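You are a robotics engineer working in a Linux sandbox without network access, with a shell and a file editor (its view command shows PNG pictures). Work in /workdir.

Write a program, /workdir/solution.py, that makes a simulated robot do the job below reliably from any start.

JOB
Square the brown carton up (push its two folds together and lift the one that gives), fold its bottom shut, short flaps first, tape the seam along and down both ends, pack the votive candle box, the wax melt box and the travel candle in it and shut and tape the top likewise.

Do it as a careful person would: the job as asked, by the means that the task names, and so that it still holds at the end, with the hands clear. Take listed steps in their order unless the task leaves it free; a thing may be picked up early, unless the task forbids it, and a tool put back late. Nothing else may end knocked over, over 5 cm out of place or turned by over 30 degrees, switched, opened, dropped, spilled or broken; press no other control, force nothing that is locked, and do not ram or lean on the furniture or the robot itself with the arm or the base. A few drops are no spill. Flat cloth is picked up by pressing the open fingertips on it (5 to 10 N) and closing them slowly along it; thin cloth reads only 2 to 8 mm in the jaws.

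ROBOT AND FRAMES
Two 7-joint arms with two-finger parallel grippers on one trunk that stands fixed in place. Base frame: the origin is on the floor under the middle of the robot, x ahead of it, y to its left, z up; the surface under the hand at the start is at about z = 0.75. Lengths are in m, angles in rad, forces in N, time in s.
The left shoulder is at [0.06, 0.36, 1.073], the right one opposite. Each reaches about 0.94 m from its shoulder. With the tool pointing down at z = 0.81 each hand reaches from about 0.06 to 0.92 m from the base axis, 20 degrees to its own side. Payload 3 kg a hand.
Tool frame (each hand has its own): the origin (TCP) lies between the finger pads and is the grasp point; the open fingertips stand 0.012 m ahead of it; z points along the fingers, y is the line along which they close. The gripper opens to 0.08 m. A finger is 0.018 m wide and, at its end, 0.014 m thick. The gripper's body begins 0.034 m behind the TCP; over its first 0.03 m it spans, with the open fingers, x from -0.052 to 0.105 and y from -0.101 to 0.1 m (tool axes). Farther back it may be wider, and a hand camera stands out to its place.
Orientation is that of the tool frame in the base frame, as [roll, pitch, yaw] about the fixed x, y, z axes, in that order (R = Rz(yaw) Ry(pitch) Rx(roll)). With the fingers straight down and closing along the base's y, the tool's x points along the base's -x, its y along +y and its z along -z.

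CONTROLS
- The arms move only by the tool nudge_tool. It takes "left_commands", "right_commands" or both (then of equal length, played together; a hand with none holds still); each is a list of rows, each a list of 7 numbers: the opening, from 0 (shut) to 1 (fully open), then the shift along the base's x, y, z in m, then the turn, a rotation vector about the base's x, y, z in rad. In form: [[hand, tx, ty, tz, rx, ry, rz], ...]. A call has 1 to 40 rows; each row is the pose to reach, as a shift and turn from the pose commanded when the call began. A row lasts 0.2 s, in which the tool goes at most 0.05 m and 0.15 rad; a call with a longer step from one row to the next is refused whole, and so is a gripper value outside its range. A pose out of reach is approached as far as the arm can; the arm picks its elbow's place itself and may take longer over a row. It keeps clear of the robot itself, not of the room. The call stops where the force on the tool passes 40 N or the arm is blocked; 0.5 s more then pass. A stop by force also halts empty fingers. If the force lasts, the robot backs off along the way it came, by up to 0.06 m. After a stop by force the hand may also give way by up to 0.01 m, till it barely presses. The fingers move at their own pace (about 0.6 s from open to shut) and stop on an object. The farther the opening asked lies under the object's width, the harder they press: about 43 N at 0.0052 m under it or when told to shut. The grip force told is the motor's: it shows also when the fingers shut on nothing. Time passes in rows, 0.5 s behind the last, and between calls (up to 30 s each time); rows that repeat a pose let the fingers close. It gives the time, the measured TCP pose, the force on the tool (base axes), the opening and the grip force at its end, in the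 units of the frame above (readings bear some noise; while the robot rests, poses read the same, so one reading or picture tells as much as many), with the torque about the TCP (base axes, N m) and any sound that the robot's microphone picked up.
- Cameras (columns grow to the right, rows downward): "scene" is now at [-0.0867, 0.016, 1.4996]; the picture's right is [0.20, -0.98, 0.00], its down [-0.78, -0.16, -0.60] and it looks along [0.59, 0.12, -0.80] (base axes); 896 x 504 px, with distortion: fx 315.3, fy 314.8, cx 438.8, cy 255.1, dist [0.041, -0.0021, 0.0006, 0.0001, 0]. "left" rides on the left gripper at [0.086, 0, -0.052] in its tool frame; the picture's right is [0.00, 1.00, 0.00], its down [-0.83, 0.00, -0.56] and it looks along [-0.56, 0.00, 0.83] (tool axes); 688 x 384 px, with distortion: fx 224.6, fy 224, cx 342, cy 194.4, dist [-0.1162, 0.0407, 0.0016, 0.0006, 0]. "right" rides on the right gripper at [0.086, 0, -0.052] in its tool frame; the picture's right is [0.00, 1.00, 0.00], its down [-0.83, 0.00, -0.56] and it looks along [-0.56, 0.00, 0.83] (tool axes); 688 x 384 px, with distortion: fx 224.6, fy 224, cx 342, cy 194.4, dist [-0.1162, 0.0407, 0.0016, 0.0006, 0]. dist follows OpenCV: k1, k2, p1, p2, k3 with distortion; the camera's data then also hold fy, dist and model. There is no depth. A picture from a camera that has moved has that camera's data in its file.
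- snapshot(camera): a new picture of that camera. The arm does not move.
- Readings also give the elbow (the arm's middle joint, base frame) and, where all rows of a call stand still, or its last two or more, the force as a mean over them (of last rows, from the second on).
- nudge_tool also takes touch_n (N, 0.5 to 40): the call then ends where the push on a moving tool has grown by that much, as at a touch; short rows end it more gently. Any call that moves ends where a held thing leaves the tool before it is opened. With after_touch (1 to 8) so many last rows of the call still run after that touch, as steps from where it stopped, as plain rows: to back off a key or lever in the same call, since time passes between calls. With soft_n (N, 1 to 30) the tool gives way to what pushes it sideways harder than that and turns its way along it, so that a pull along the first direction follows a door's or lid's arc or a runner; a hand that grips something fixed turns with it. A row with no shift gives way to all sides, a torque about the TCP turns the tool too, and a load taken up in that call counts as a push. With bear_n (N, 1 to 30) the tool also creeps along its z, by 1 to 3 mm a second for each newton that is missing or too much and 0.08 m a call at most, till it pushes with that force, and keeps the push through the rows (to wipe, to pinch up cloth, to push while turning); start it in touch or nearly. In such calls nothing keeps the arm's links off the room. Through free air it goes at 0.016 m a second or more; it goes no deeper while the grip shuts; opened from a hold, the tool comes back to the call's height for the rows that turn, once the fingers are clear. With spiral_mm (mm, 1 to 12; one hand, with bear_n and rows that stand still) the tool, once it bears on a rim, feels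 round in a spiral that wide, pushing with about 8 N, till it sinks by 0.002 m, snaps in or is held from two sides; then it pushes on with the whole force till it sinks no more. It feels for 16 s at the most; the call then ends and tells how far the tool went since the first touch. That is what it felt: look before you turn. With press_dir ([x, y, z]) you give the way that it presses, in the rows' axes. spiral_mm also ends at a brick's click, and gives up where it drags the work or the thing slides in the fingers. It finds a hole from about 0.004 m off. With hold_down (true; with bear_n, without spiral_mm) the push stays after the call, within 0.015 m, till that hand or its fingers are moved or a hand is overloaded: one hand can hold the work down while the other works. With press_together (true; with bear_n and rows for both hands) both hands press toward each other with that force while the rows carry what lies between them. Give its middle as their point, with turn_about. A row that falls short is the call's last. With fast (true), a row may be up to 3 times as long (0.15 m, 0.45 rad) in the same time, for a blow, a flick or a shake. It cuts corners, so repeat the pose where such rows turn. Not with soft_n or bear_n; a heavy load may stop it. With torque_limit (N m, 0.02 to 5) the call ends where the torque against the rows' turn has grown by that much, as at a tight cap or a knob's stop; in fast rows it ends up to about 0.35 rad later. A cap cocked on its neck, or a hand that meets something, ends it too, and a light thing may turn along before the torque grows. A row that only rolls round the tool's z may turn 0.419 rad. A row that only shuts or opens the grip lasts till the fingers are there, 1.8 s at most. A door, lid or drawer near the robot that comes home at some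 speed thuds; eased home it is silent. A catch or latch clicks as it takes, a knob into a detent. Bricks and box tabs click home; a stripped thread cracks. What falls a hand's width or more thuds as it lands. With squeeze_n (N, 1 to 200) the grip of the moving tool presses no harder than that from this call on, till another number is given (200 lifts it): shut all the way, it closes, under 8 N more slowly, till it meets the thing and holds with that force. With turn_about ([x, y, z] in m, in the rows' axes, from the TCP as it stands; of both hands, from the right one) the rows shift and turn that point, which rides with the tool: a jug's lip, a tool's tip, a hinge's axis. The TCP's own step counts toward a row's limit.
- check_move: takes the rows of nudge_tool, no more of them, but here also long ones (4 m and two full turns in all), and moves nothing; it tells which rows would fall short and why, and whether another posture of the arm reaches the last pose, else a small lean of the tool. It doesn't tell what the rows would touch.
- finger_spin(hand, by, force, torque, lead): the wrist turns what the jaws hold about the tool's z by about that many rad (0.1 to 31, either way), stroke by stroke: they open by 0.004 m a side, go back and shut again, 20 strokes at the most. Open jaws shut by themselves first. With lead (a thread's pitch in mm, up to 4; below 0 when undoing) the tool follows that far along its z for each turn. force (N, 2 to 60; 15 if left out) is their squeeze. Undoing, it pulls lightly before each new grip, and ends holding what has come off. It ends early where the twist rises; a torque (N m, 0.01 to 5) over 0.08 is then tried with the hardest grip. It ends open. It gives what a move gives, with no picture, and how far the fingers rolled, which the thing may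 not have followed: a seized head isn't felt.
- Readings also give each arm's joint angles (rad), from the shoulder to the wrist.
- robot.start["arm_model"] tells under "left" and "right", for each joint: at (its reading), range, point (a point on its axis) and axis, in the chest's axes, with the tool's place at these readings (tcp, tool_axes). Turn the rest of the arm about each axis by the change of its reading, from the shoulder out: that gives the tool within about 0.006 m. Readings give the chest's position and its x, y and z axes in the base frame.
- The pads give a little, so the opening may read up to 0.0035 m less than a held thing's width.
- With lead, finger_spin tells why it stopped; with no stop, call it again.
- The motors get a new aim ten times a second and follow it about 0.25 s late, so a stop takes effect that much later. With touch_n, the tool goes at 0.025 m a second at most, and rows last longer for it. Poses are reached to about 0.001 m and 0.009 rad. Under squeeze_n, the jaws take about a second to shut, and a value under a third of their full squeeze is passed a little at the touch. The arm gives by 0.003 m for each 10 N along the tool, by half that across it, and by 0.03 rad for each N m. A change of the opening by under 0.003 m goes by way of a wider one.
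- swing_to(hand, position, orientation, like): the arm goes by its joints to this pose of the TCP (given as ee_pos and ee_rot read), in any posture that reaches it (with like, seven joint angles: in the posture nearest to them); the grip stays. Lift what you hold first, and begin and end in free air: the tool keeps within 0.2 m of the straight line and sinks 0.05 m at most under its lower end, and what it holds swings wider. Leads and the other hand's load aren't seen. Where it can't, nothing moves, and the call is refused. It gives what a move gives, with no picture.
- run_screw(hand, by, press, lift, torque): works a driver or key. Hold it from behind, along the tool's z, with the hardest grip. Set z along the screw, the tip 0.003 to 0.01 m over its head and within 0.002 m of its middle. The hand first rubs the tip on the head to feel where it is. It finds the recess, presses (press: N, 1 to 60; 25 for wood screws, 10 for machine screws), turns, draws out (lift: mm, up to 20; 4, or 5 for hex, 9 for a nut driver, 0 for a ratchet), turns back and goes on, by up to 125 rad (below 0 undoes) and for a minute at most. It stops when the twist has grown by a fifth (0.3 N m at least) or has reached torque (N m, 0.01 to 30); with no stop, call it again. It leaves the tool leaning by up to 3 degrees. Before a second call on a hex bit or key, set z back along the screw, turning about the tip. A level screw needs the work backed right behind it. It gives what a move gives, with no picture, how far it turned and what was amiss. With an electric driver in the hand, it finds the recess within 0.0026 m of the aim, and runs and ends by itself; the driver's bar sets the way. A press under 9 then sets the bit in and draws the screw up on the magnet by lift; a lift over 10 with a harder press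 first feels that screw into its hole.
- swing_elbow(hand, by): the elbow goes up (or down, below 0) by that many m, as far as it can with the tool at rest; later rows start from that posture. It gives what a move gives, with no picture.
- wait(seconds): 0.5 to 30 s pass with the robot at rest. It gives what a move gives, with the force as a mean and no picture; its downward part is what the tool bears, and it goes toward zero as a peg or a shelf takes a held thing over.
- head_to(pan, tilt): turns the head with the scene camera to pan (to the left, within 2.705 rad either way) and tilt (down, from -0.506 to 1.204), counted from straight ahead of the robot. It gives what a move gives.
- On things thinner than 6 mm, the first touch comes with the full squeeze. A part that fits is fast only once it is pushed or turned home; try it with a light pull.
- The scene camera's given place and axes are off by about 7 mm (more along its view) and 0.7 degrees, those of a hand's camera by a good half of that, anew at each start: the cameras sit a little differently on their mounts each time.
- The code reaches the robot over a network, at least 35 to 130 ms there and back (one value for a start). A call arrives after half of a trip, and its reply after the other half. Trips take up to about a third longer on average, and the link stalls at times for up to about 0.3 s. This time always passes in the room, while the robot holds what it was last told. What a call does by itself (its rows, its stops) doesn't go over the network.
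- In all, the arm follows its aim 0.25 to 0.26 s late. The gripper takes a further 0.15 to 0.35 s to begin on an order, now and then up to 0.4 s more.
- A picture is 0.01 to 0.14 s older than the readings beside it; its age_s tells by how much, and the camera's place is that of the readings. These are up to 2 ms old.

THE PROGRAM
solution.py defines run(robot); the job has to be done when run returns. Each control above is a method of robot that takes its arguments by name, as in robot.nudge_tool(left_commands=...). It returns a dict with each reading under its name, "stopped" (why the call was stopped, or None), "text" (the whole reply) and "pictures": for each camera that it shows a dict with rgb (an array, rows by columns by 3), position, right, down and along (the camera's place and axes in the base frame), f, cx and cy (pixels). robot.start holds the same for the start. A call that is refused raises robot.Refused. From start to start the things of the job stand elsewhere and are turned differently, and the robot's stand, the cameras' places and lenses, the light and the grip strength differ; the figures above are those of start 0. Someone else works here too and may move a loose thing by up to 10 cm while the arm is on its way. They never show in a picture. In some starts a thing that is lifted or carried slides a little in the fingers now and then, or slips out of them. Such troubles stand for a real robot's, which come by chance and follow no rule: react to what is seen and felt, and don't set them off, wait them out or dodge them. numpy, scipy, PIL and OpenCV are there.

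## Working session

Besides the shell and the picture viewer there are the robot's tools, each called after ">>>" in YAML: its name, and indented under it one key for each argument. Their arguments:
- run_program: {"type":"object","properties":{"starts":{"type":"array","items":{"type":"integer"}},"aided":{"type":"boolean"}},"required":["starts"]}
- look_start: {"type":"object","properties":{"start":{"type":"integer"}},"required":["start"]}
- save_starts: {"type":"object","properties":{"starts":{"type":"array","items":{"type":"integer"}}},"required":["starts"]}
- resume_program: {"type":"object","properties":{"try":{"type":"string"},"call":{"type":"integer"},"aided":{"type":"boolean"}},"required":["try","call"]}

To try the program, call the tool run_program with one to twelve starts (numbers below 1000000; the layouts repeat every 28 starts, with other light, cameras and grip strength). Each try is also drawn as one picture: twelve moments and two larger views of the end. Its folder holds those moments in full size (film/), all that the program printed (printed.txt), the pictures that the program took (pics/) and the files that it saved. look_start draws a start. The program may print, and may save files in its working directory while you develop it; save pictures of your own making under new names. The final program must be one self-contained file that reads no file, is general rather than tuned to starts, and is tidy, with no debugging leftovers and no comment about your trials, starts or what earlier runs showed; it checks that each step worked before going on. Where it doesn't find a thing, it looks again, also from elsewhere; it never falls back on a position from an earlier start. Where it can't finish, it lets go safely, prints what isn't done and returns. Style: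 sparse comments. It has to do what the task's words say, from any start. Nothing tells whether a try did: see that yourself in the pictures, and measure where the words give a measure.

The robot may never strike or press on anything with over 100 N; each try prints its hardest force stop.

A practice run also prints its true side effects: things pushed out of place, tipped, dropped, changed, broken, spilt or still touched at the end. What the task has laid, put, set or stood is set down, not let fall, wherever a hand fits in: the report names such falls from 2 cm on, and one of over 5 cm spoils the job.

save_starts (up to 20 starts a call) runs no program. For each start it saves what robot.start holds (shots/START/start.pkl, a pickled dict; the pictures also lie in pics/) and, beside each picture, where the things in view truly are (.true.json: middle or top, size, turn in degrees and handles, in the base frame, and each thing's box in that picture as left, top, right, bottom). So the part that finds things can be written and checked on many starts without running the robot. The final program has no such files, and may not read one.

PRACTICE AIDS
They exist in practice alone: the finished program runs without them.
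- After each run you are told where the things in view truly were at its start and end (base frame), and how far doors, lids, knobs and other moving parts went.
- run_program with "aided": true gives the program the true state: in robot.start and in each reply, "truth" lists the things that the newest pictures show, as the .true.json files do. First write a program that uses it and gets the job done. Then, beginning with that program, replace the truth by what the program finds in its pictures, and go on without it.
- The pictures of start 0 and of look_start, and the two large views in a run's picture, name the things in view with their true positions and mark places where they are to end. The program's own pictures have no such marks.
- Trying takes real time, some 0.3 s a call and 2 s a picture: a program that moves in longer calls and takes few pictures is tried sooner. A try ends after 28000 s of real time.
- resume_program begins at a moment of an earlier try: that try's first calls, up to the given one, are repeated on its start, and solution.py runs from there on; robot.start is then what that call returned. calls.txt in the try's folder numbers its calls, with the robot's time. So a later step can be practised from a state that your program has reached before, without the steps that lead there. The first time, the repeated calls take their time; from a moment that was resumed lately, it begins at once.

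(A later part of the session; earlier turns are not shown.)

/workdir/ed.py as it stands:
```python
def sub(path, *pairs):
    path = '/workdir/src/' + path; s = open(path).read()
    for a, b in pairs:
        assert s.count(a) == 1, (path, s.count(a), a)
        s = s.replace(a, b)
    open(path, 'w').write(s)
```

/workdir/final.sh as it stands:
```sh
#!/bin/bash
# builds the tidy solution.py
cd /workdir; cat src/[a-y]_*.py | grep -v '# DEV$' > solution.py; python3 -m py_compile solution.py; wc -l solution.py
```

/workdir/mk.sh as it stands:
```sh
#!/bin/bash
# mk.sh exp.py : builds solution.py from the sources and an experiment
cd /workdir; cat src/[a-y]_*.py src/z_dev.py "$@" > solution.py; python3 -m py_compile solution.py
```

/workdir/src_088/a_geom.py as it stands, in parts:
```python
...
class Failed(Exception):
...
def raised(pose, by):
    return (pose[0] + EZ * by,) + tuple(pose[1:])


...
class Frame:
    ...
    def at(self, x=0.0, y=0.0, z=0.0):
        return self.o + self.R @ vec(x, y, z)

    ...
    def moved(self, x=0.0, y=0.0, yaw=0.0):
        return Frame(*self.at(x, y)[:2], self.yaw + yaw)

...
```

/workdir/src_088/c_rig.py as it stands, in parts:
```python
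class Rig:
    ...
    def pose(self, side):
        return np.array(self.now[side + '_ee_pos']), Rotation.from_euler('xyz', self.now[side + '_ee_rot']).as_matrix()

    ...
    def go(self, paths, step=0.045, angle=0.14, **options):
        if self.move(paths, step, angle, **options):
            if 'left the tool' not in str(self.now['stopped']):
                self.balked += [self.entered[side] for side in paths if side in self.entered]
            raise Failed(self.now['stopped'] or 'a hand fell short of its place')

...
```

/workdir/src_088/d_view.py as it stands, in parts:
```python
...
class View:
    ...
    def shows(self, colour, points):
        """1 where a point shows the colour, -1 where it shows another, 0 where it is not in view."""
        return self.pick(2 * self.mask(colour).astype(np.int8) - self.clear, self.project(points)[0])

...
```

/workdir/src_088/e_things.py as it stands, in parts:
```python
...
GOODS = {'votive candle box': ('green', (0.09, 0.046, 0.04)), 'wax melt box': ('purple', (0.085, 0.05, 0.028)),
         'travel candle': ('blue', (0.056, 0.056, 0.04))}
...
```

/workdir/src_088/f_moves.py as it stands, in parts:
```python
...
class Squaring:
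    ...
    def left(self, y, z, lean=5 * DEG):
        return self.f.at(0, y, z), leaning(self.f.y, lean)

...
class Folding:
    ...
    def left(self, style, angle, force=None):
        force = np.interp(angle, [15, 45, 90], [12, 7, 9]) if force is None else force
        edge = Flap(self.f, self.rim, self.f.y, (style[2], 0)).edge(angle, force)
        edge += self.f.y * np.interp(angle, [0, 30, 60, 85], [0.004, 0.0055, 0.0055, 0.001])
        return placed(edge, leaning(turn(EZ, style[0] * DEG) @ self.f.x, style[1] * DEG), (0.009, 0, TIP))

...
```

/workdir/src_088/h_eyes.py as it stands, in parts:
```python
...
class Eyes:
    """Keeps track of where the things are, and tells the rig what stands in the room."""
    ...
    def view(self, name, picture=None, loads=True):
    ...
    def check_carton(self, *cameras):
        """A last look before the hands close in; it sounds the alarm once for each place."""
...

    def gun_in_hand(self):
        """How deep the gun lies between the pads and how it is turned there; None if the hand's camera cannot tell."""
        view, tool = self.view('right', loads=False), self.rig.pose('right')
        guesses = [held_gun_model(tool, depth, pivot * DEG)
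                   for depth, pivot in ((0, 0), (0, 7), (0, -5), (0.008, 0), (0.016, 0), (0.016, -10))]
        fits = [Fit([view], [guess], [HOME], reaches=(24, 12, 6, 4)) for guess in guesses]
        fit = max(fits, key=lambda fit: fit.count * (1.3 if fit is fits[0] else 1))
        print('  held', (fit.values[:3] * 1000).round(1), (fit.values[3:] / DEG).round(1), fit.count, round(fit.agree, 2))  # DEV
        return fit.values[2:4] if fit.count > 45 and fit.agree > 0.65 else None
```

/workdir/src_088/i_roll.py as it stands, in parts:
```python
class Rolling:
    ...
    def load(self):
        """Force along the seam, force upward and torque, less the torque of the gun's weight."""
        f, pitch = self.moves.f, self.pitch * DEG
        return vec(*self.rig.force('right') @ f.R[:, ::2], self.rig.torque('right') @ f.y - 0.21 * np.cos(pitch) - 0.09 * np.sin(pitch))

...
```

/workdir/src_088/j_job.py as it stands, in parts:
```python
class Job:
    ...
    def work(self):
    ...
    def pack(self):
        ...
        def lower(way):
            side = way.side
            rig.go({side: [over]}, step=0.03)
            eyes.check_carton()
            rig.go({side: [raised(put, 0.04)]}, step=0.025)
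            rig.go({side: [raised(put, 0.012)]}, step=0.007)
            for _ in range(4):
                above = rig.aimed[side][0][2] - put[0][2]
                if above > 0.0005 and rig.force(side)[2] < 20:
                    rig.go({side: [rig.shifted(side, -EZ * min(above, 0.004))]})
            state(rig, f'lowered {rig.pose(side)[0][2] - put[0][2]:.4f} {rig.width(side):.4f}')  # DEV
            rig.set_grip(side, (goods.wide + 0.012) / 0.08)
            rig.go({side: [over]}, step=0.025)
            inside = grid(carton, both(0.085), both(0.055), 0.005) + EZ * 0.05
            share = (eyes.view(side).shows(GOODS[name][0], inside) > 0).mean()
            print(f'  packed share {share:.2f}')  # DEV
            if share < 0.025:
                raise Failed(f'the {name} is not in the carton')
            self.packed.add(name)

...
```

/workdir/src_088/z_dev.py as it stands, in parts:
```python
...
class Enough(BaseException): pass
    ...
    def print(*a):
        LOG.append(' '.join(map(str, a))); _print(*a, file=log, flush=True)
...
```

View /workdir/v/a.png

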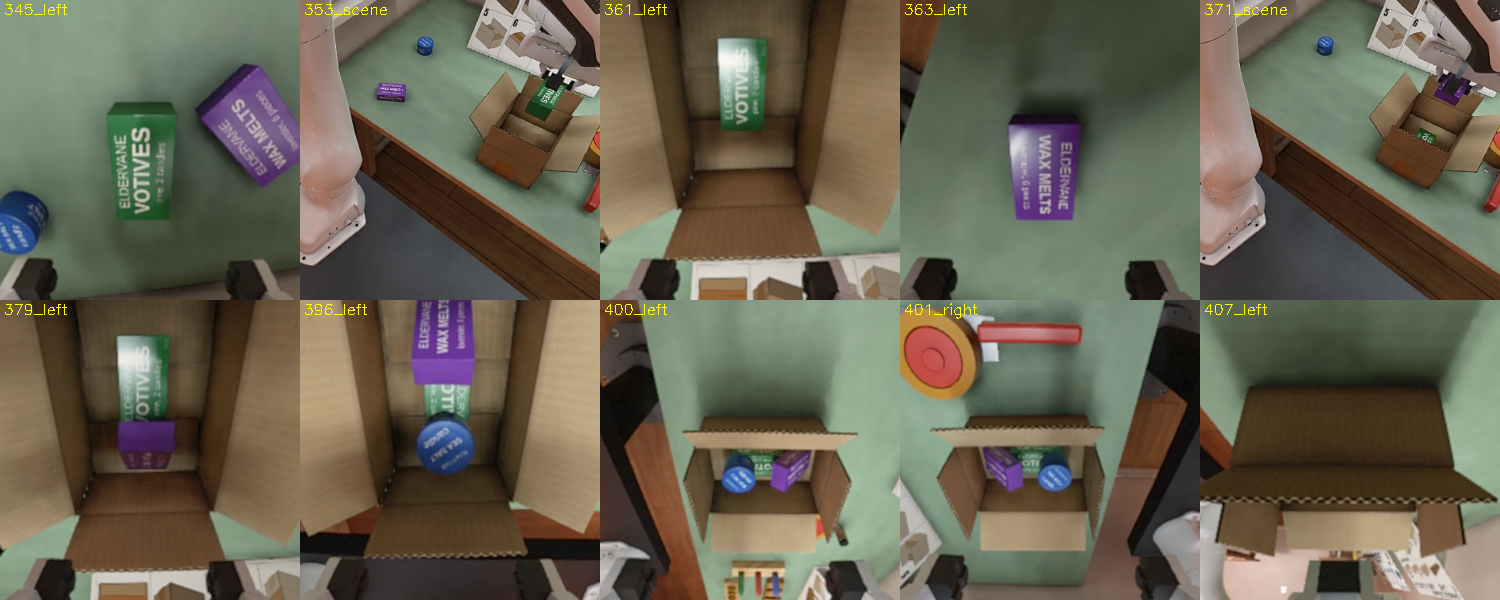

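```bash
cd /workdir && python - <<'EOF'
import cv2,numpy as np
P='runs/088_start132/pics/'
def crop(n):
    im=cv2.imread(P+n+'.png'); im=(255*(im/255)**0.65).astype(np.uint8)
    return cv2.resize(im[110:230,490:610],None,fx=3,fy=3,interpolation=cv2.INTER_CUBIC)
cv2.imwrite('v/a.png',np.hstack([crop(n) for n in ['353_scene','371_scene','390_scene']]))
EOF
sed -n '/^def goods_model/,/^def [a-f]/p;/^def held_gun_model/,/^$/p' src/e_things.py | head -70; sed -n '/^class View/,/^class Fit/p' src/d_view.py
```

```text
def held_gun_model(tool, depth, pivot):
    """The gun's handle before the hand's camera: where the hand is on it (x, y, z) and how it is turned there (y, z)."""
    def parts(x, y, z, pitch, yaw):
        R = tool[1] @ DOWN @ turn(vec(0, -pitch, -yaw))
        return [tool[0] - HOME.o + (gun_parts(-0.075)[0] - vec(x, y, GUN_MIDDLE + z)) @ R.T]
    model = Model(parts, 'red', None, (0, 0, depth, pivot, 0), (0.006, 0.003, 0.003, 0.15, 0.02))
    model.play = (1e-6,) * 3
    return model

def goods_model(name):
    colour, (long, wide, tall) = GOODS[name]
    return Model(lambda: [drum(0, 0, wide / 2, (0, tall)) if long == wide else box(both(long / 2), both(wide / 2), (0, tall))], colour)


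def find_table(views):
class View:
    """A picture without its distortion; the balls are what hides the room in it."""

    def __init__(self, camera, picture, balls=()):
        self.camera, self.position = camera, np.array(picture['position'], float)
        self.axes = np.column_stack([picture['right'], picture['down'], picture['along']]).astype(float)
        self.focal, self.middle = vec(picture['f'], picture['fy']), vec(picture['cx'], picture['cy'])
        K = np.array([[self.focal[0], 0, self.middle[0]], [0, self.focal[1], self.middle[1]], [0, 0, 1]])
        raw = np.ascontiguousarray(picture['rgb'])
        self.size = raw.shape[1::-1]
        maps = cv2.initUndistortRectifyMap(K, np.array(picture['dist'], float), None, K, self.size, cv2.CV_32FC1)
        self.rgb = cv2.remap(raw, *maps, cv2.INTER_CUBIC).astype(np.float32)
        clear = cv2.erode(cv2.remap(np.ones(raw.shape[:2], np.uint8), *maps, cv2.INTER_NEAREST), np.ones((5, 5)), borderValue=0)
        for centre, radius in balls:
            at, depth = self.project(centre)
            if depth > radius + 0.02 and np.abs(at).max() < 5000:
                slant = np.linalg.norm(centre - self.position) / depth
                cv2.circle(clear, tuple(map(int, at)), int(self.focal[0] * radius / depth * slant), 0, -1)
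        self.clear = clear > 0
        log = np.log(cv2.GaussianBlur(self.rgb, (0, 0), 0.8) + 6)
        tone = np.dstack([log[..., 0] - log[..., 1], log[..., 2] - log[..., 1], log[..., 1]])
        like = (np.abs(tone - camera.table)[..., :2] < 0.16).all(-1) & self.clear
        if like.sum() > 8000:
            camera.table = np.median(tone[like], 0)
        self.tone, self.masks = tone - camera.table, {}

    def mask(self, colour):
        if colour not in self.masks:
            if colour.startswith('not '):
                self.masks[colour] = ~self.mask(colour[4:]) & self.clear
            else:
                low, high = np.array(COLOURS[colour]).T
                self.masks[colour] = ((self.tone > low) & (self.tone < high)).all(-1) & self.clear
        return self.masks[colour]

    def project(self, points, mount=None):
        mount = self.camera.mount if mount is None else mount
        p = ((points - self.position) @ self.axes - mount[:3]) @ turn(mount[3:])
        return p[..., :2] / np.maximum(p[..., 2:], 1e-3) * self.focal + self.middle, p[..., 2]

    def pick(self, image, pixels):
        at = np.rint(np.clip(pixels, 0, np.subtract(self.size, 1))).astype(int)
        return image[at[..., 1], at[..., 0]]

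    def shows(self, colour, points):
        """1 where a point shows the colour, -1 where it shows another, 0 where it is not in view."""
        return self.pick(2 * self.mask(colour).astype(np.int8) - self.clear, self.project(points)[0])

    def cover(self, parts, margin=0.0):
        """The pixels that convex parts fill, but for a margin in metres."""
        cover, nearest = np.zeros(self.size[::-1], np.uint8), 9.0
        for part in parts:
            at, depth = self.project(part)
            if depth.min() > 0.015:
                cv2.fillConvexPoly(cover, cv2.convexHull(np.rint(at).astype(np.int32)), 1)
                nearest = min(nearest, depth.mean())
        return cv2.erode(cover, np.ones((2 * int(self.focal[0] * margin / nearest + 0.99) + 1,) * 2))

    def outline(self, parts):
        """Points on the outline of convex parts: two corner numbers and a share each, and their outward normals."""
        cover, found, first = np.zeros(self.size[::-1], np.uint8), [], 0
        for part in parts:
            at, depth = self.project(part)
            if depth.min() > 0.015:
                hull = cv2.convexHull(at.astype(np.float32), returnPoints=False).ravel()
                cv2.fillConvexPoly(cover, np.rint(at[hull] * 16).astype(np.int32), 1, shift=4)
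                for i, j in zip(hull, np.roll(hull, -1)):
                    along = at[j] - at[i]
                    length = np.linalg.norm(along)
                    n = min(150, int(length / 4 + 0.75))
                    found += [(first + i, first + j, (k + 0.5) / n, along[1] / length, -along[0] / length) for k in range(n)]
            first += len(part)
        found = np.reshape(found, (-1, 5))
        at = self.project(on_edges(np.vstack(parts), found))[0]
        free = (self.pick(cover, at + 2 * found[:, 3:]) == 0) & (self.pick(cover, at + 4 * found[:, 3:]) == 0)
        keep = free & self.pick(self.clear, at)
        return found[keep], at[keep]

    def edges(self, parts, inside, outside, reach):
        """For points of the outline, the nearest place where the one colour gives way to the other."""
        found, at = self.outline(parts)
        if not len(found):
            return found, at, 0
        normal, offsets = found[:, None, 3:], np.arange(-reach - 4, reach + 5)
        line = at[:, None] + normal * offsets[:, None]
        a, b = self.pick(self.mask(inside), line) * 1.0, self.pick(self.mask(outside), line) * 1.0
        step = sum(a[:, 4 - k:len(offsets) - 4 - k] + b[:, 4 + k:len(offsets) - 4 + k] for k in (1, 2, 3, 4))
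        best = np.argmax(step - np.abs(offsets[4:-4]) * 0.8 / reach, 1)
        line = (at + normal[:, 0] * (best - reach)[:, None])[:, None] + normal * np.arange(-3.5, 3.6, 0.5)[:, None]
        colour = cv2.remap(self.rgb, line.astype(np.float32), None, cv2.INTER_LINEAR)
        near, far = colour[:, :3].mean(1), colour[:, -3:].mean(1)
        mix = np.einsum('nki,ni->nk', colour - far[:, None], near - far) / (((near - far) ** 2).sum(1, keepdims=True) + 1)
        edge = line[:, 0] + normal[:, 0] * (0.5 * np.clip(mix, 0, 1).sum(1) - 0.25)[:, None]
        keep = step[np.arange(len(best)), best] >= 6
        return found[keep], edge[keep], len(found)


def on_edges(corners, found):
    a, b = corners[found[:, 0].astype(int)], corners[found[:, 1].astype(int)]
    return a + (b - a) * found[:, 2:3]


class Model:
    """A thing's looks: convex parts that depend on some values, set down at x, y and yaw."""

    def __init__(self, parts, inside, outside=None, values=(), spread=()):
        self.parts, self.inside, self.outside = parts, inside, outside or 'not ' + inside
        self.values, self.spread, self.play = np.array(values, float), np.array(spread, float), (0.03, 0.03, 0.3)

    def placed(self, state):
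        frame = Frame(*state[:3])
        return [frame.o + part @ frame.R.T for part in self.parts(*state[3:])]

    def sample(self, count=60):
        rng, parts = np.random.default_rng(1), self.parts(*self.values)
        sizes = np.array([np.sort(np.ptp(part, axis=0))[1:].prod() for part in parts])
        return np.vstack([rng.dirichlet(np.full(len(part), 1.2 / len(part)), int(np.ceil(count * size / sizes.sum()))) @ part
                          for part, size in zip(parts, sizes)])


class Fit:
```

View /workdir/v/a.png

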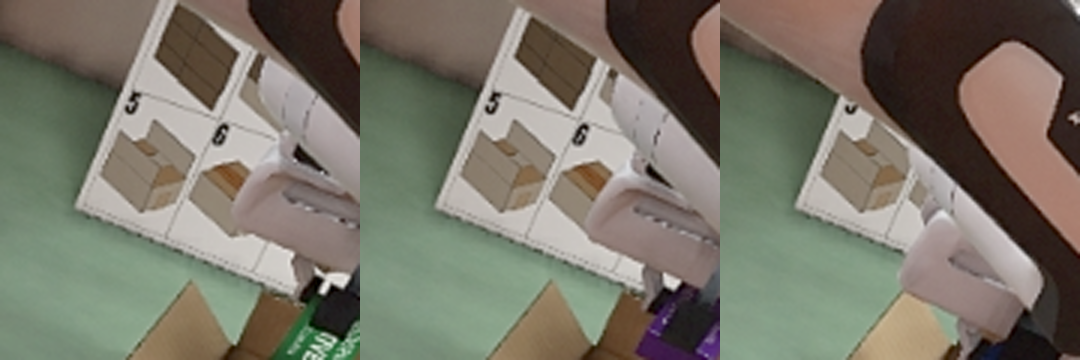

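```bash
cd /workdir && python - <<'EOF'
from ed import sub
sub('h_eyes.py', ('''    def gun_in_hand(self):''', '''    def overhang(self, name, side):
        """By how much one of the goods stands out farther toward the hand's camera than when gripped in its middle."""
        (colour, (long, _, tall)), (p, R) = GOODS[name], self.rig.pose(side)
        shifts = np.arange(-0.05, 0.05, 0.002)
        edges = np.array([[(long / 2 + shift, y, tall - 0.017) for y in np.linspace(-0.01, 0.01, 5)] for shift in shifts])
        seen = shifts[self.view(side).shows(colour, p + edges @ R.T).sum(1) > 0]
        print('  overhang', name, seen[-1:] * 1000, len(seen))  # DEV
        return seen[-1] if len(seen) else 0.0

    def gun_in_hand(self):'''))
sub('j_job.py', ("""            eyes.check_carton()
            rig.go({side: [raised(put, 0.04)]}, step=0.025)
""", """            if abs(eyes.overhang(name, side)) > 0.013 and self.failures['pack'] < 3:
                raise Failed(f'the {name} hangs askew in the fingers')
            eyes.check_carton()
            rig.go({side: [raised(put, 0.04)]}, step=0.025)
"""))
EOF
cat rs.sh; sed -n '/^def checkpoint/,$p' src/z_dev.py; ls runs/080_start7 | head -50 | tr '\n' ' '
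```

```text
#!/bin/bash
# rs.sh TRY STEP [STOP-BEFORE[,..]|-] [extra.py]: builds solution.py that goes on from a checkpoint
cd /workdir; python3 - "$@" <<'P'
import sys,base64,zlib,pickle
t,step=sys.argv[1:3]; last=sys.argv[3].split(',') if len(sys.argv)>3 and sys.argv[3]!='-' else []
d=open(f'runs/{t}/ck_{step}.pkl','rb').read()
print('call',pickle.loads(d)[0])
extra=open(sys.argv[4]).read() if len(sys.argv)>4 else "def go(job): job.work()\n"
open('exp/resume.py','w').write(f"import base64, zlib\nresumed = True\nLAST[:] = {last!r}\nCK = zlib.decompress(base64.b64decode({base64.b64encode(zlib.compress(d))!r}))\n{extra}\ndef run(robot):\n    job = restore(CK, robot); guarded(job, lambda: go(job))\n")
P
./mk.sh exp/resume.py
def checkpoint(job, name):
    n = getattr(job.rig.robot, 'n', -1); JOB[:] = [job]
    job.count = getattr(job, 'count', -1) + 1; tag = f'{job.count}{name}'
    print(f'== {tag} call {n} t {job.rig.now["t"]:.0f}')
    job.count -= 1; pickle.dump((n, _freeze(job, {})), open(f'ck_{tag}.pkl', 'wb')); job.count += 1
    if LAST and LAST[0] == name:
        LAST.pop(0)
        if not LAST: raise Enough
def restore(data, robot):
    n, frozen = pickle.loads(data); job = _thaw(frozen, {})
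    job.rig.robot = Counted(robot, n); fresh = Eyes(job.rig); job.eyes.models, job.eyes.views = fresh.models, []
    if 'left_ee_pos' in robot.start and 'resumed' in globals():
        off = {k: np.linalg.norm(np.subtract(robot.start[k + '_ee_pos'], job.rig.now[k + '_ee_pos'])) for k in SIDES}
        job.rig.now.update({k: v for k, v in robot.start.items() if k in job.rig.now})
        for k in SIDES:
            if off[k] > 0.0015: _print('REPLAY OFF', k, off[k].round(4)); job.rig.aimed[k] = job.rig.pose(k)
    vars(job).setdefault('shifted', False); vars(job.rig).setdefault('balked', []); vars(job.rig).setdefault('entered', {})
    job.rig.arm = {s: Arm(s, job.rig.now['arm_model'][s], np.array(job.rig.now['chest position'], float)) for s in SIDES}
    if job.planner: vars(job.planner).setdefault('spurned', [])
    for k, v in vars(fresh).items(): vars(job.eyes).setdefault(k, v)
    return job
_print = print; LOG = []
def guarded(job, work):
    global print
    log = open('log.txt', 'w')
    def print(*a):
        LOG.append(' '.join(map(str, a))); _print(*a, file=log, flush=True)
    try: work()
    except Enough: pass
    LAST.clear(); checkpoint(job, 'end')
    _print(*[l[:140] for l in LOG if l.startswith(('  TEXT', '  STOP', '  AUDIT', 'Trouble')) and 'snap' not in l][:8], 'UNDONE ' + ', '.join(job.undone()) if job.undone() else 'DONE', sep='\n')
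def run(robot):
    job = Job(Counted(robot)); guarded(job, job.work)
JOB = []
def drift(rig):
    t = T(rig); W = [t.get('brown carton' + k) for k in ('', ' back wall', ' left wall', ' right wall')]
    P = [(np.array(a['centre']), np.array(b['centre'])) for a, b in (W[:2], W[2:]) if a and b]
    if not P or not JOB or JOB[0].eyes.carton is None: return ''
    d = max((b - a for a, b in P), key=lambda d: np.hypot(*d[:2]) * (1 + 9 * (np.linalg.norm(d) > 0.17)))
    return '@' + _err(Frame(*((P[0][0] + P[0][1]) / 2)[:2], np.arctan2(d[1], d[0])), JOB[0].eyes.carton, np.pi / 2)
def state(rig, tag=''):
    F = lambda v: ','.join(f'{x:.0f}' for x in v + 0.0).replace('-0', '0')
    print(round(rig.now['t']), tag, 'L', F(rig.force('left')), 'R', F(rig.force('right')), flaps(rig), drift(rig))
def inspect(job):
    """Pictures of both end walls."""
    rig, (stance, f, _) = job.rig, job.eyes.sight
    for end in (1, -1):
        ways = [Way(s, [(f.at(end * x, 0, RIM[stance] + z), leaning(turn(EZ, a * DEG) @ f.x * end, 0))], 1.0) for x, z in ((0.13, 0.07), (0.11, 0.12)) for a in (0, 30, -30, 60, -60) for s in ('right', 'left')]
        job.eyes.look(rig.enter(ways, ()).side)
calls.txt ck_0survey.pkl ck_10seal.pkl ck_11lay_gun.pkl ck_12review.pkl ck_13tip.pkl ck_14review.pkl ck_15tip.pkl ck_16review.pkl ck_17spread_longs.pkl ck_18review.pkl ck_19pack.pkl ck_1plan.pkl ck_20pack.pkl ck_21pack.pkl ck_22review.pkl ck_23raise_longs.pkl ck_24review.pkl ck_25crease_shorts.pkl ck_26review.pkl ck_27seal.pkl ck_28lay_gun.pkl ck_29review.pkl ck_2square.pkl ck_30end.pkl ck_3review.pkl ck_4tip.pkl ck_5review.pkl ck_6carry.pkl ck_7review.pkl ck_8crease_shorts.pkl ck_9review.pkl film film.png log.txt pics printed.txt solution.py 
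```

```bash
cd /workdir && cat > exp/askew.py <<'EOF'
def go(job):
    job.gun_out = False
    offs = {'votive candle box': [0.035, -0.033], 'wax melt box': [0.02], 'travel candle': []}
    locate = Eyes.locate
    def shifted(self, name, *a, **k):
        r = locate(self, name, *a, **k)
        if __import__('sys')._getframe(1).f_code.co_name == 'pick' and r < 0.012 and offs[name]:
            self.at[name] = self.at[name].moved(offs[name].pop(0))
        return r
    Eyes.locate = shifted
    job.work()
EOF
./rs.sh 080_start7 19pack raise_longs exp/askew.py
```

```text
call 320
```

>>> resume_program:
  try: "080_start7"
  call: 320
  aided: true

```text
start 7: the program ran to its end; ended at 636 s after 119 calls; force stops 0; side effects: none; picture: runs/089_start7/film.png
truly, at the start (base frame, m): brown carton middle [0.476, 0.155, 0.752], turned -85.0 degrees; votive candle box middle [0.67, 0.336, 0.77], turned 17.0 degrees; brown carton inside top [0.434, 0.151, 0.823], turned -85.0 degrees; wax melt box middle [0.447, 0.321, 0.764], turned 153.0 degrees; travel candle middle [0.531, 0.444, 0.77], turned 160.0 degrees; brown carton back wall middle [0.488, 0.015, 0.761], turned to 178.0 degrees (shut 90.0, open 0.0); brown carton back bottom flap middle [0.405, 0.008, 0.761], turned to 0.0 degrees (shut 90.0, open 0.0); brown carton back top flap middle [0.572, 0.022, 0.761], turned to 0.0 degrees (shut 90.0, open 0.0); brown carton left wall middle [0.474, 0.185, 0.758], turned to 2.0 degrees (shut 90.0, open 0.0); brown carton front bottom flap middle [0.393, 0.148, 0.752], turned to 0.0 degrees (shut 90.0, open 0.0); brown carton front top flap middle [0.56, 0.162, 0.752], turned to 0.0 degrees (shut 90.0, open 0.0); brown carton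 left bottom flap middle [0.394, 0.178, 0.758], turned to 0.0 degrees (shut 90.0, open 0.0); brown carton left top flap middle [0.553, 0.191, 0.758], turned to 0.0 degrees (shut 90.0, open 0.0); red tape gun middle [0.655, -0.218, 0.779], turned 0.0 degrees; carton leaflet middle [0.834, 0.085, 0.883], turned -90.0 degrees
truly, at the end (base frame, m): brown carton middle [0.519, 0.015, 0.8], turned -180.0 degrees; votive candle box middle [0.557, 0.086, 0.777], turned 1.0 degrees; brown carton inside top [0.519, 0.087, 0.758], turned -180.0 degrees; wax melt box middle [0.573, 0.084, 0.811], turned -177.0 degrees; travel candle middle [0.471, 0.08, 0.777], turned 77.0 degrees; brown carton back top flap middle [0.512, 0.185, 0.873], turned to -46.5 degrees (shut 90.0, open 0.0); brown carton front top flap middle [0.519, -0.01, 0.873], turned to -45.5 degrees (shut 90.0, open 0.0); brown carton right top flap middle [0.413, 0.087, 0.88], turned to -1.0 degrees (shut 90.0, open 0.0); brown carton left top flap middle [0.618, 0.088, 0.88], turned to -1.5 degrees (shut 90.0, open 0.0); brown carton back wall middle [0.512, 0.159, 0.8], turned to 92.7 degrees (shut 90.0, open 0.0); brown carton right wall middle [0.414, 0.087, 0.8], turned to 87.3 degrees (shut 90.0, open 0.0); brown carton left wall middle [0.617, 0.088, 0.8], turned to 87.3 degrees (shut 90.0, open 0.0); brown carton back bottom flap middle [0.512, 0.123, 0.752], turned to 90.0 degrees (shut 90.0, open 0.0); brown carton front bottom flap middle [0.519, 0.051, 0.752], turned to 90.0 degrees (shut 90.0, open 0.0); brown carton right bottom flap middle [0.449, 0.089, 0.755], turned to 89.7 degrees (shut 90.0, open 0.0); brown carton left bottom flap middle [0.582, 0.086, 0.755], turned to 89.7 degrees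 (shut 90.0, open 0.0)
truly, parts that move: brown carton back wall turns from 90 (shut) to 0 (open) degrees: 178 at the start, 45 to 178 on the way, 92.7 at the end; brown carton back bottom flap turns from 90 (shut) to 0 (open) degrees: 0 at the start, -1.2 to 90.3 on the way, 90 at the end; brown carton back top flap turns from 90 (shut) to 0 (open) degrees: 0 at the start, -93.5 to 3.2 on the way, -46.5 at the end; brown carton left wall turns from 90 (shut) to 0 (open) degrees: 2 at the start, 2 to 135 on the way, 87.3 at the end; brown carton front bottom flap turns from 90 (shut) to 0 (open) degrees: 0 at the start, -1.7 to 90.4 on the way, 90 at the end; brown carton front top flap turns from 90 (shut) to 0 (open) degrees: 0 at the start, -91.3 to 4.3 on the way, -45.5 at the end; brown carton left bottom flap turns from 90 (shut) to 0 (open) degrees: 0 at the start, 0 to 106 on the way, 89.7 at the end; brown carton left top flap turns from 90 (shut) to 0 (open) degrees: 0 at the start, -1.5 to 1.1 on the way, -1.5 at the end
REPLAY OFF left 0.2957
Trouble in pack: the votive candle box hangs askew in the fingers
Trouble in pack: the votive candle box hangs askew in the fingers
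UNDONE shutting and taping the top
```

```bash
cd /workdir && grep -a "overhang\|lowered\|picked\|STOP\|SEE vot" runs/089_start7/log.txt | cut -c1-110; python - <<'EOF'
import cv2,numpy as np,glob,json
fs=sorted(glob.glob('runs/089_start7/pics/*left.png'),key=lambda f:int(f.split('/')[-1].split('_')[0]))
fs=[f for f in fs if abs(json.load(open(f[:-4]+'.json'))['position'][1]-0.087)<0.02]
cv2.imwrite('v/a.png',cv2.resize(np.hstack([cv2.imread(f)[:,220:470] for f in fs]),None,fx=0.7,fy=0.7))
EOF
```

```text
484 SEE voti (0.6686, 0.3358, 16.6) err -1,-0,-0.4 [voti n110 a0.98 f0.98]
490 picked votive candle box 0.0456 left [0 0 0] L 1,0,0 R 0,0,0 B= Tf-46 Tk-46 sq87 @0,-0,-0.1
  overhang votive candle box [32.] 35
506 SEE voti (0.6687, 0.3365, 16.0) err -1,-0,-0.0 [voti n119 a0.96 f0.96; voti n28 a0.72 f0.27; voti n47 a0.8
518 SEE voti (0.6692, 0.3365, 16.0) err -1,-0,0.0 [voti n108 a0.97 f0.96]
524 picked votive candle box 0.0457 left [0 0 0] L 1,0,-1 R 0,-1,0 B= Tf-46 Tk-46 sq87 @0,0,2.5
  overhang votive candle box [-26.] 13
539 SEE voti (0.6688, 0.3368, 16.3) err -1,-0,0.3 [voti n97 a0.98 f0.97; voti n23 a0.72 f0.28; voti n28 a0.65 
552 SEE voti (0.6686, 0.3366, 16.2) err -1,-0,0.2 [voti n109 a0.97 f0.97]
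557 picked votive candle box 0.0454 left [0 0 0] L 0,-1,-1 R -1,0,0 B= Tf-46 Tk-46 sq87 @0,0,-0.1
  overhang votive candle box [4.] 26
568 lowered 0.0076 0.0454 L -2,0,14 R 0,0,1 B= Tf-71 Tk-70 sq87 @0,0,-0.1
583 picked wax melt box 0.0495 left [3.1 0.  0. ] L 0,-1,-1 R -1,0,1 B= Tf-46 Tk-46 sq87 @0,0,-0.1
  overhang wax melt box [-10.] 21
594 lowered 0.0053 0.0496 L -2,-2,11 R 1,0,0 B= Tf-64 Tk-56 sq87 @6,4,-2.0
614 picked travel candle 0.0542 left [4.7 0.  0. ] L 0,0,0 R 0,0,0 B= Tk-46 sq87 @6,4,-2.0
  overhang travel candle [4.] 22
626 lowered 0.0071 0.0542 L -1,-1,15 R 0,0,0 B= Tf-75 Tk-66 sq87 @6,4,-2.0
```

View /workdir/v/a.png

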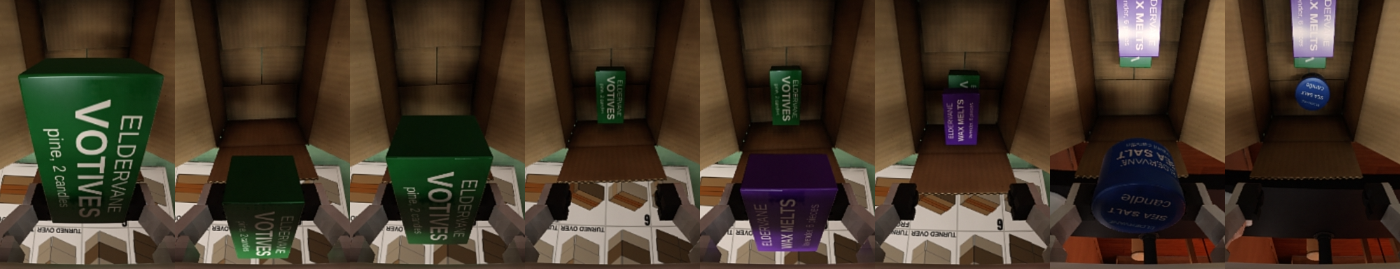

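```bash
cd /workdir && python - <<'EOF'
from ed import sub
sub('j_job.py', ("            if abs(eyes.overhang(name, side)) > 0.013 and self.failures['pack'] < 3:", "            if not -0.008 < eyes.overhang(name, side) < 0.016 and self.failures['pack'] < 3:"))
EOF
./final.sh; python -c "import solution"; diff final_088.py solution.py; head -30 solution.py; grep -n "#" solution.py | cut -c1-150
```

```text
2429 solution.py
1749a1750,1757
>     def overhang(self, name, side):
>         """By how much one of the goods stands out farther toward the hand's camera than when gripped in its middle."""
>         (colour, (long, _, tall)), (p, R) = GOODS[name], self.rig.pose(side)
>         shifts = np.arange(-0.05, 0.05, 0.002)
>         edges = np.array([[(long / 2 + shift, y, tall - 0.017) for y in np.linspace(-0.01, 0.01, 5)] for shift in shifts])
>         seen = shifts[self.view(side).shows(colour, p + edges @ R.T).sum(1) > 0]
>         return seen[-1] if len(seen) else 0.0
> 
2392a2401,2402
>             if not -0.008 < eyes.overhang(name, side) < 0.016 and self.failures['pack'] < 3:
>                 raise Failed(f'the {name} hangs askew in the fingers')
"""Squares a carton up, tapes its bottom, packs three things in it and tapes its top."""
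from collections import Counter, namedtuple
from contextlib import suppress
from itertools import product

import cv2
import numpy as np
from scipy import ndimage
from scipy.spatial.distance import cdist
from scipy.spatial.transform import Rotation

DEG = np.pi / 180
EX, EY, EZ = np.eye(3)
SIDES = ('left', 'right')
OUT = {'left': 1, 'right': -1}
OTHER = {'left': 'right', 'right': 'left'}
DOWN = np.diag([-1.0, 1.0, -1.0])
TABLE = 0.75
TIP = 0.012
GIVE = 0.00033

HALF_LONG, HALF_WIDE, TALL, FLAP, CARD, FOLD = 0.1015, 0.072, 0.096, 0.0705, 0.004, 0.17
RIM = {'inverted': 0.167, 'upright': 0.098}
SPREAD = (-47, -47, 0, 0)
TIPPED = {'tube': 'inverted', 'inverted': 'side', 'side': 'upright'}
GUN_MIDDLE, GUN_TOP, GUN_NOSE, ROLLER, ROLL, HUB = 0.029, 0.057, 0.176, 0.0125, 0.054, (0.0646, 0.0266)

# One way to do a move: the hand, its poses and opening, what tells it from other ways, balls for its load, and clouds to shun.
Way = namedtuple('Way', 'side poses opening style load shun', defaults=(None, (), ()))
# How the carton stands, where, and the angles of its upper flaps (left, right, far, near) in degrees: 0 upright, 90 shut.
28:# One way to do a move: the hand, its poses and opening, what tells it from other ways, balls for its load, and clouds to shun.
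30:# How the carton stands, where, and the angles of its upper flaps (left, right, far, near) in degrees: 0 upright, 90 shut.
177:# Balls (x, y, z, radius) that cover the hand, in the tool frame.
188:# Balls that cover the links: link, x, y (inward), z from the shoulder with all joints at zero, radius.
570:# Colours as ranges of log(red / green), log(blue / green) and log(green), each counted from the table's.
809:# How the carton may stand: the turn from upright, and whether the lower flaps are shut.
1009:            out, up = turn(EZ, lean)[:2, :2] @ (0.046, 0.034) + (0, 0.016)  # the corner of the hand's body, which meets the rising wall
1030:    KINDS = {  # half width, outline in x and z and the clasped point (from the walls' middle), the hands' first pitch, the turn
1182:    # The place along the carton, and the height of what is under it there.
1312:    skewed = f.moved(yaw=-3 * DEG)  # standing on its flaps, the carton yields to the right under the hands
2071:        # The folds are pushed well past square, since they spring back.
```

>>> run_program:
  starts: [136,137,138,139,140,141,142,143,144,148,149,150]

```text
start 136: the program ran to its end; ended at 951 s after 626 calls; force stops 0; side effects: none; picture: runs/090_start136/film.png
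truly, at the start (base frame, m): votive candle box middle [0.577, 0.391, 0.77], turned 179.0 degrees; brown carton inside top [0.607, 0.196, 0.823], turned -81.0 degrees; wax melt box middle [0.496, 0.513, 0.764], turned -94.0 degrees; travel candle middle [0.623, 0.533, 0.77], turned -92.0 degrees; brown carton back bottom flap middle [0.586, 0.051, 0.761], turned to 0.0 degrees (shut 90.0, open 0.0); brown carton back wall middle [0.669, 0.064, 0.761], turned to 178.0 degrees (shut 90.0, open 0.0); red tape gun middle [0.578, -0.154, 0.779], turned 4.0 degrees; brown carton back top flap middle [0.752, 0.076, 0.761], turned to 0.0 degrees (shut 90.0, open 0.0); brown carton front bottom flap middle [0.565, 0.19, 0.752], turned to 0.0 degrees (shut 90.0, open 0.0); brown carton left bottom flap middle [0.565, 0.22, 0.758], turned to 0.0 degrees (shut 90.0, open 0.0); brown carton left wall middle [0.644, 0.232, 0.758], turned to 2.0 degrees (shut 90.0, open 0.0); brown carton front top flap middle [0.731, 0.214, 0.752], turned to 0.0 degrees (shut 90.0, open 0.0); brown carton left top flap middle [0.723, 0.244, 0.758], turned to 0.0 degrees (shut 90.0, open 0.0); carton leaflet middle [0.873, 0.26, 0.883], turned -79.0 degrees
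truly, at the end (base frame, m): brown carton middle [0.504, -0.005, 0.8], turned -179.0 degrees; brown carton right top flap middle [0.434, 0.068, 0.844], turned to 89.9 degrees (shut 90.0, open 0.0); brown carton back top flap middle [0.496, 0.103, 0.848], turned to 90.2 degrees (shut 90.0, open 0.0); brown carton front top flap middle [0.503, 0.031, 0.848], turned to 90.2 degrees (shut 90.0, open 0.0); brown carton right wall middle [0.398, 0.066, 0.8], turned to 87.3 degrees (shut 90.0, open 0.0); brown carton left top flap middle [0.566, 0.066, 0.844], turned to 89.9 degrees (shut 90.0, open 0.0); brown carton back wall middle [0.496, 0.139, 0.8], turned to 92.7 degrees (shut 90.0, open 0.0); red tape gun middle [0.579, -0.165, 0.779], turned 0.0 degrees
truly, parts that move: brown carton back bottom flap turns from 90 (shut) to 0 (open) degrees: 0 at the start, -1.5 to 90.3 on the way, 90 at the end; brown carton back wall turns from 90 (shut) to 0 (open) degrees: 178 at the start, 45 to 178 on the way, 92.7 at the end; brown carton back top flap turns from 90 (shut) to 0 (open) degrees: 0 at the start, -93.1 to 90.4 on the way, 90.2 at the end; brown carton front bottom flap turns from 90 (shut) to 0 (open) degrees: 0 at the start, -1.7 to 90.4 on the way, 90 at the end; brown carton left bottom flap turns from 90 (shut) to 0 (open) degrees: 0 at the start, 0 to 107 on the way, 89.7 at the end; brown carton left wall turns from 90 (shut) to 0 (open) degrees: 2 at the start, 2 to 135 on the way, 87.3 at the end; brown carton front top flap turns from 90 (shut) to 0 (open) degrees: 0 at the start, -94 to 90.4 on the way, 90.2 at the end; brown carton left top flap turns from 90 (shut) to 0 (open) degrees: 0 at the start, -0.5 to 104.3 on the way, 89.9 at the end

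start 137: the program ran to its end; ended at 873 s after 609 calls; force stops 0; side effects: none; picture: runs/090_start137/film.png
truly, at the start (base frame, m): votive candle box middle [0.578, 0.528, 0.77], turned 170.0 degrees; brown carton inside top [0.501, 0.193, 0.823], turned -93.0 degrees; wax melt box middle [0.537, 0.388, 0.764], turned -36.0 degrees; travel candle middle [0.432, 0.36, 0.77], turned -82.0 degrees; brown carton back top flap middle [0.619, 0.046, 0.761], turned to 0.0 degrees (shut 90.0, open 0.0); brown carton back wall middle [0.536, 0.051, 0.761], turned to 178.0 degrees (shut 90.0, open 0.0); carton leaflet middle [0.79, 0.2, 0.883], turned -83.0 degrees; brown carton back bottom flap middle [0.452, 0.055, 0.761], turned to 0.0 degrees (shut 90.0, open 0.0); red tape gun middle [0.678, -0.185, 0.779], turned -4.0 degrees; brown carton front top flap middle [0.627, 0.186, 0.752], turned to 0.0 degrees (shut 90.0, open 0.0); brown carton left top flap middle [0.625, 0.216, 0.758], turned to 0.0 degrees (shut 90.0, open 0.0); brown carton left bottom flap middle [0.465, 0.225, 0.758], turned to 0.0 degrees (shut 90.0, open 0.0); brown carton left wall middle [0.545, 0.22, 0.758], turned to 2.0 degrees (shut 90.0, open 0.0); brown carton front bottom flap middle [0.46, 0.195, 0.752], turned to 0.0 degrees (shut 90.0, open 0.0)
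truly, at the end (base frame, m): brown carton middle [0.517, 0.016, 0.8], turned -177.0 degrees; brown carton right top flap middle [0.443, 0.085, 0.844], turned to 89.9 degrees (shut 90.0, open 0.0); brown carton back top flap middle [0.504, 0.123, 0.848], turned to 90.2 degrees (shut 90.0, open 0.0); brown carton front top flap middle [0.515, 0.051, 0.848], turned to 90.2 degrees (shut 90.0, open 0.0); brown carton right wall middle [0.408, 0.081, 0.8], turned to 87.4 degrees (shut 90.0, open 0.0); brown carton left top flap middle [0.576, 0.09, 0.844], turned to 89.9 degrees (shut 90.0, open 0.0); brown carton back wall middle [0.502, 0.159, 0.8], turned to 92.6 degrees (shut 90.0, open 0.0); carton leaflet middle [0.79, 0.2, 0.883], turned -83.0 degrees
truly, parts that move: brown carton back top flap turns from 90 (shut) to 0 (open) degrees: 0 at the start, -93 to 90.3 on the way, 90.2 at the end; brown carton back wall turns from 90 (shut) to 0 (open) degrees: 178 at the start, 45 to 178 on the way, 92.6 at the end; brown carton back bottom flap turns from 90 (shut) to 0 (open) degrees: 0 at the start, -1.5 to 90.3 on the way, 90 at the end; brown carton front top flap turns from 90 (shut) to 0 (open) degrees: 0 at the start, -91.8 to 90.4 on the way, 90.2 at the end; brown carton left top flap turns from 90 (shut) to 0 (open) degrees: 0 at the start, 0 to 103.9 on the way, 89.9 at the end; brown carton left bottom flap turns from 90 (shut) to 0 (open) degrees: 0 at the start, 0 to 105.7 on the way, 89.7 at the end; brown carton left wall turns from 90 (shut) to 0 (open) degrees: 2 at the start, 2 to 135 on the way, 87.4 at the end; brown carton front bottom flap turns from 90 (shut) to 0 (open) degrees: 0 at the start, -1.7 to 90.4 on the way, 90 at the end

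start 138: the program ran to its end; ended at 918 s after 610 calls; force stops 0; side effects: none; picture: runs/090_start138/film.png
truly, at the start (base frame, m): votive candle box middle [0.569, 0.375, 0.77], turned -86.0 degrees; brown carton inside top [0.554, 0.191, 0.823], turned -82.0 degrees; wax melt box middle [0.423, 0.348, 0.764], turned -94.0 degrees; travel candle middle [0.585, 0.501, 0.77], turned -172.0 degrees; brown carton back bottom flap middle [0.531, 0.046, 0.761], turned to 0.0 degrees (shut 90.0, open 0.0); brown carton back wall middle [0.614, 0.057, 0.761], turned to 178.0 degrees (shut 90.0, open 0.0); red tape gun middle [0.57, -0.135, 0.779], turned -13.0 degrees; brown carton front bottom flap middle [0.512, 0.185, 0.752], turned to 0.0 degrees (shut 90.0, open 0.0); brown carton left bottom flap middle [0.512, 0.215, 0.758], turned to 0.0 degrees (shut 90.0, open 0.0); brown carton back top flap middle [0.697, 0.069, 0.761], turned to 0.0 degrees (shut 90.0, open 0.0); brown carton left wall middle [0.592, 0.226, 0.758], turned to 2.0 degrees (shut 90.0, open 0.0); brown carton front top flap middle [0.679, 0.207, 0.752], turned to 0.0 degrees (shut 90.0, open 0.0); brown carton left top flap middle [0.671, 0.237, 0.758], turned to 0.0 degrees (shut 90.0, open 0.0)
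truly, at the end (base frame, m): brown carton middle [0.505, -0.004, 0.8], turned -176.0 degrees; brown carton right top flap middle [0.43, 0.064, 0.844], turned to 89.9 degrees (shut 90.0, open 0.0); brown carton back top flap middle [0.491, 0.103, 0.848], turned to 90.2 degrees (shut 90.0, open 0.0); brown carton front top flap middle [0.502, 0.031, 0.848], turned to 90.2 degrees (shut 90.0, open 0.0); brown carton right wall middle [0.395, 0.059, 0.8], turned to 87.3 degrees (shut 90.0, open 0.0); brown carton left top flap middle [0.563, 0.071, 0.844], turned to 89.8 degrees (shut 90.0, open 0.0); brown carton back wall middle [0.488, 0.138, 0.8], turned to 92.7 degrees (shut 90.0, open 0.0); red tape gun middle [0.573, -0.133, 0.779], turned -13.0 degrees
truly, parts that move: brown carton back bottom flap turns from 90 (shut) to 0 (open) degrees: 0 at the start, -1 to 90.3 on the way, 90 at the end; brown carton back wall turns from 90 (shut) to 0 (open) degrees: 178 at the start, 45 to 178 on the way, 92.7 at the end; brown carton front bottom flap turns from 90 (shut) to 0 (open) degrees: 0 at the start, -1.7 to 90.4 on the way, 90 at the end; brown carton left bottom flap turns from 90 (shut) to 0 (open) degrees: 0 at the start, 0 to 105.8 on the way, 89.7 at the end; brown carton back top flap turns from 90 (shut) to 0 (open) degrees: 0 at the start, -93.1 to 90.3 on the way, 90.2 at the end; brown carton left wall turns from 90 (shut) to 0 (open) degrees: 2 at the start, 2 to 135 on the way, 87.3 at the end; brown carton front top flap turns from 90 (shut) to 0 (open) degrees: 0 at the start, -91.8 to 90.4 on the way, 90.2 at the end; brown carton left top flap turns from 90 (shut) to 0 (open) degrees: 0 at the start, -0.2 to 103.8 on the way, 89.8 at the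 end

start 139: the program ran to its end; ended at 1082 s after 725 calls; force stops 0; side effects: none; picture: runs/090_start139/film.png
truly, at the start (base frame, m): votive candle box middle [0.429, 0.472, 0.77], turned 140.0 degrees; brown carton inside top [0.412, 0.229, 0.823], turned -124.0 degrees; wax melt box middle [0.321, 0.411, 0.764], turned 66.0 degrees; travel candle middle [0.536, 0.458, 0.77], turned -53.0 degrees; carton leaflet middle [0.695, 0.122, 0.883], turned -93.0 degrees; brown carton back top flap middle [0.438, 0.042, 0.761], turned to 0.0 degrees (shut 90.0, open 0.0); brown carton front top flap middle [0.516, 0.158, 0.752], turned to 0.0 degrees (shut 90.0, open 0.0); brown carton left top flap middle [0.53, 0.185, 0.758], turned to 0.0 degrees (shut 90.0, open 0.0); brown carton left bottom flap middle [0.398, 0.275, 0.758], turned to 0.0 degrees (shut 90.0, open 0.0); brown carton back wall middle [0.368, 0.089, 0.761], turned to 178.0 degrees (shut 90.0, open 0.0); red tape gun middle [0.554, -0.2, 0.779], turned 5.0 degrees; brown carton right wall middle [0.351, 0.064, 0.754], turned to 2.0 degrees (shut 90.0, open 0.0); brown carton left wall middle [0.464, 0.23, 0.758], turned to 2.0 degrees (shut 90.0, open 0.0); brown carton front bottom flap middle [0.378, 0.252, 0.752], turned to 0.0 degrees (shut 90.0, open 0.0); brown carton back bottom flap middle [0.299, 0.136, 0.761], turned to 0.0 degrees (shut 90.0, open 0.0); brown carton right bottom flap middle [0.285, 0.109, 0.754], turned to -0.0 degrees (shut 90.0, open 0.0)
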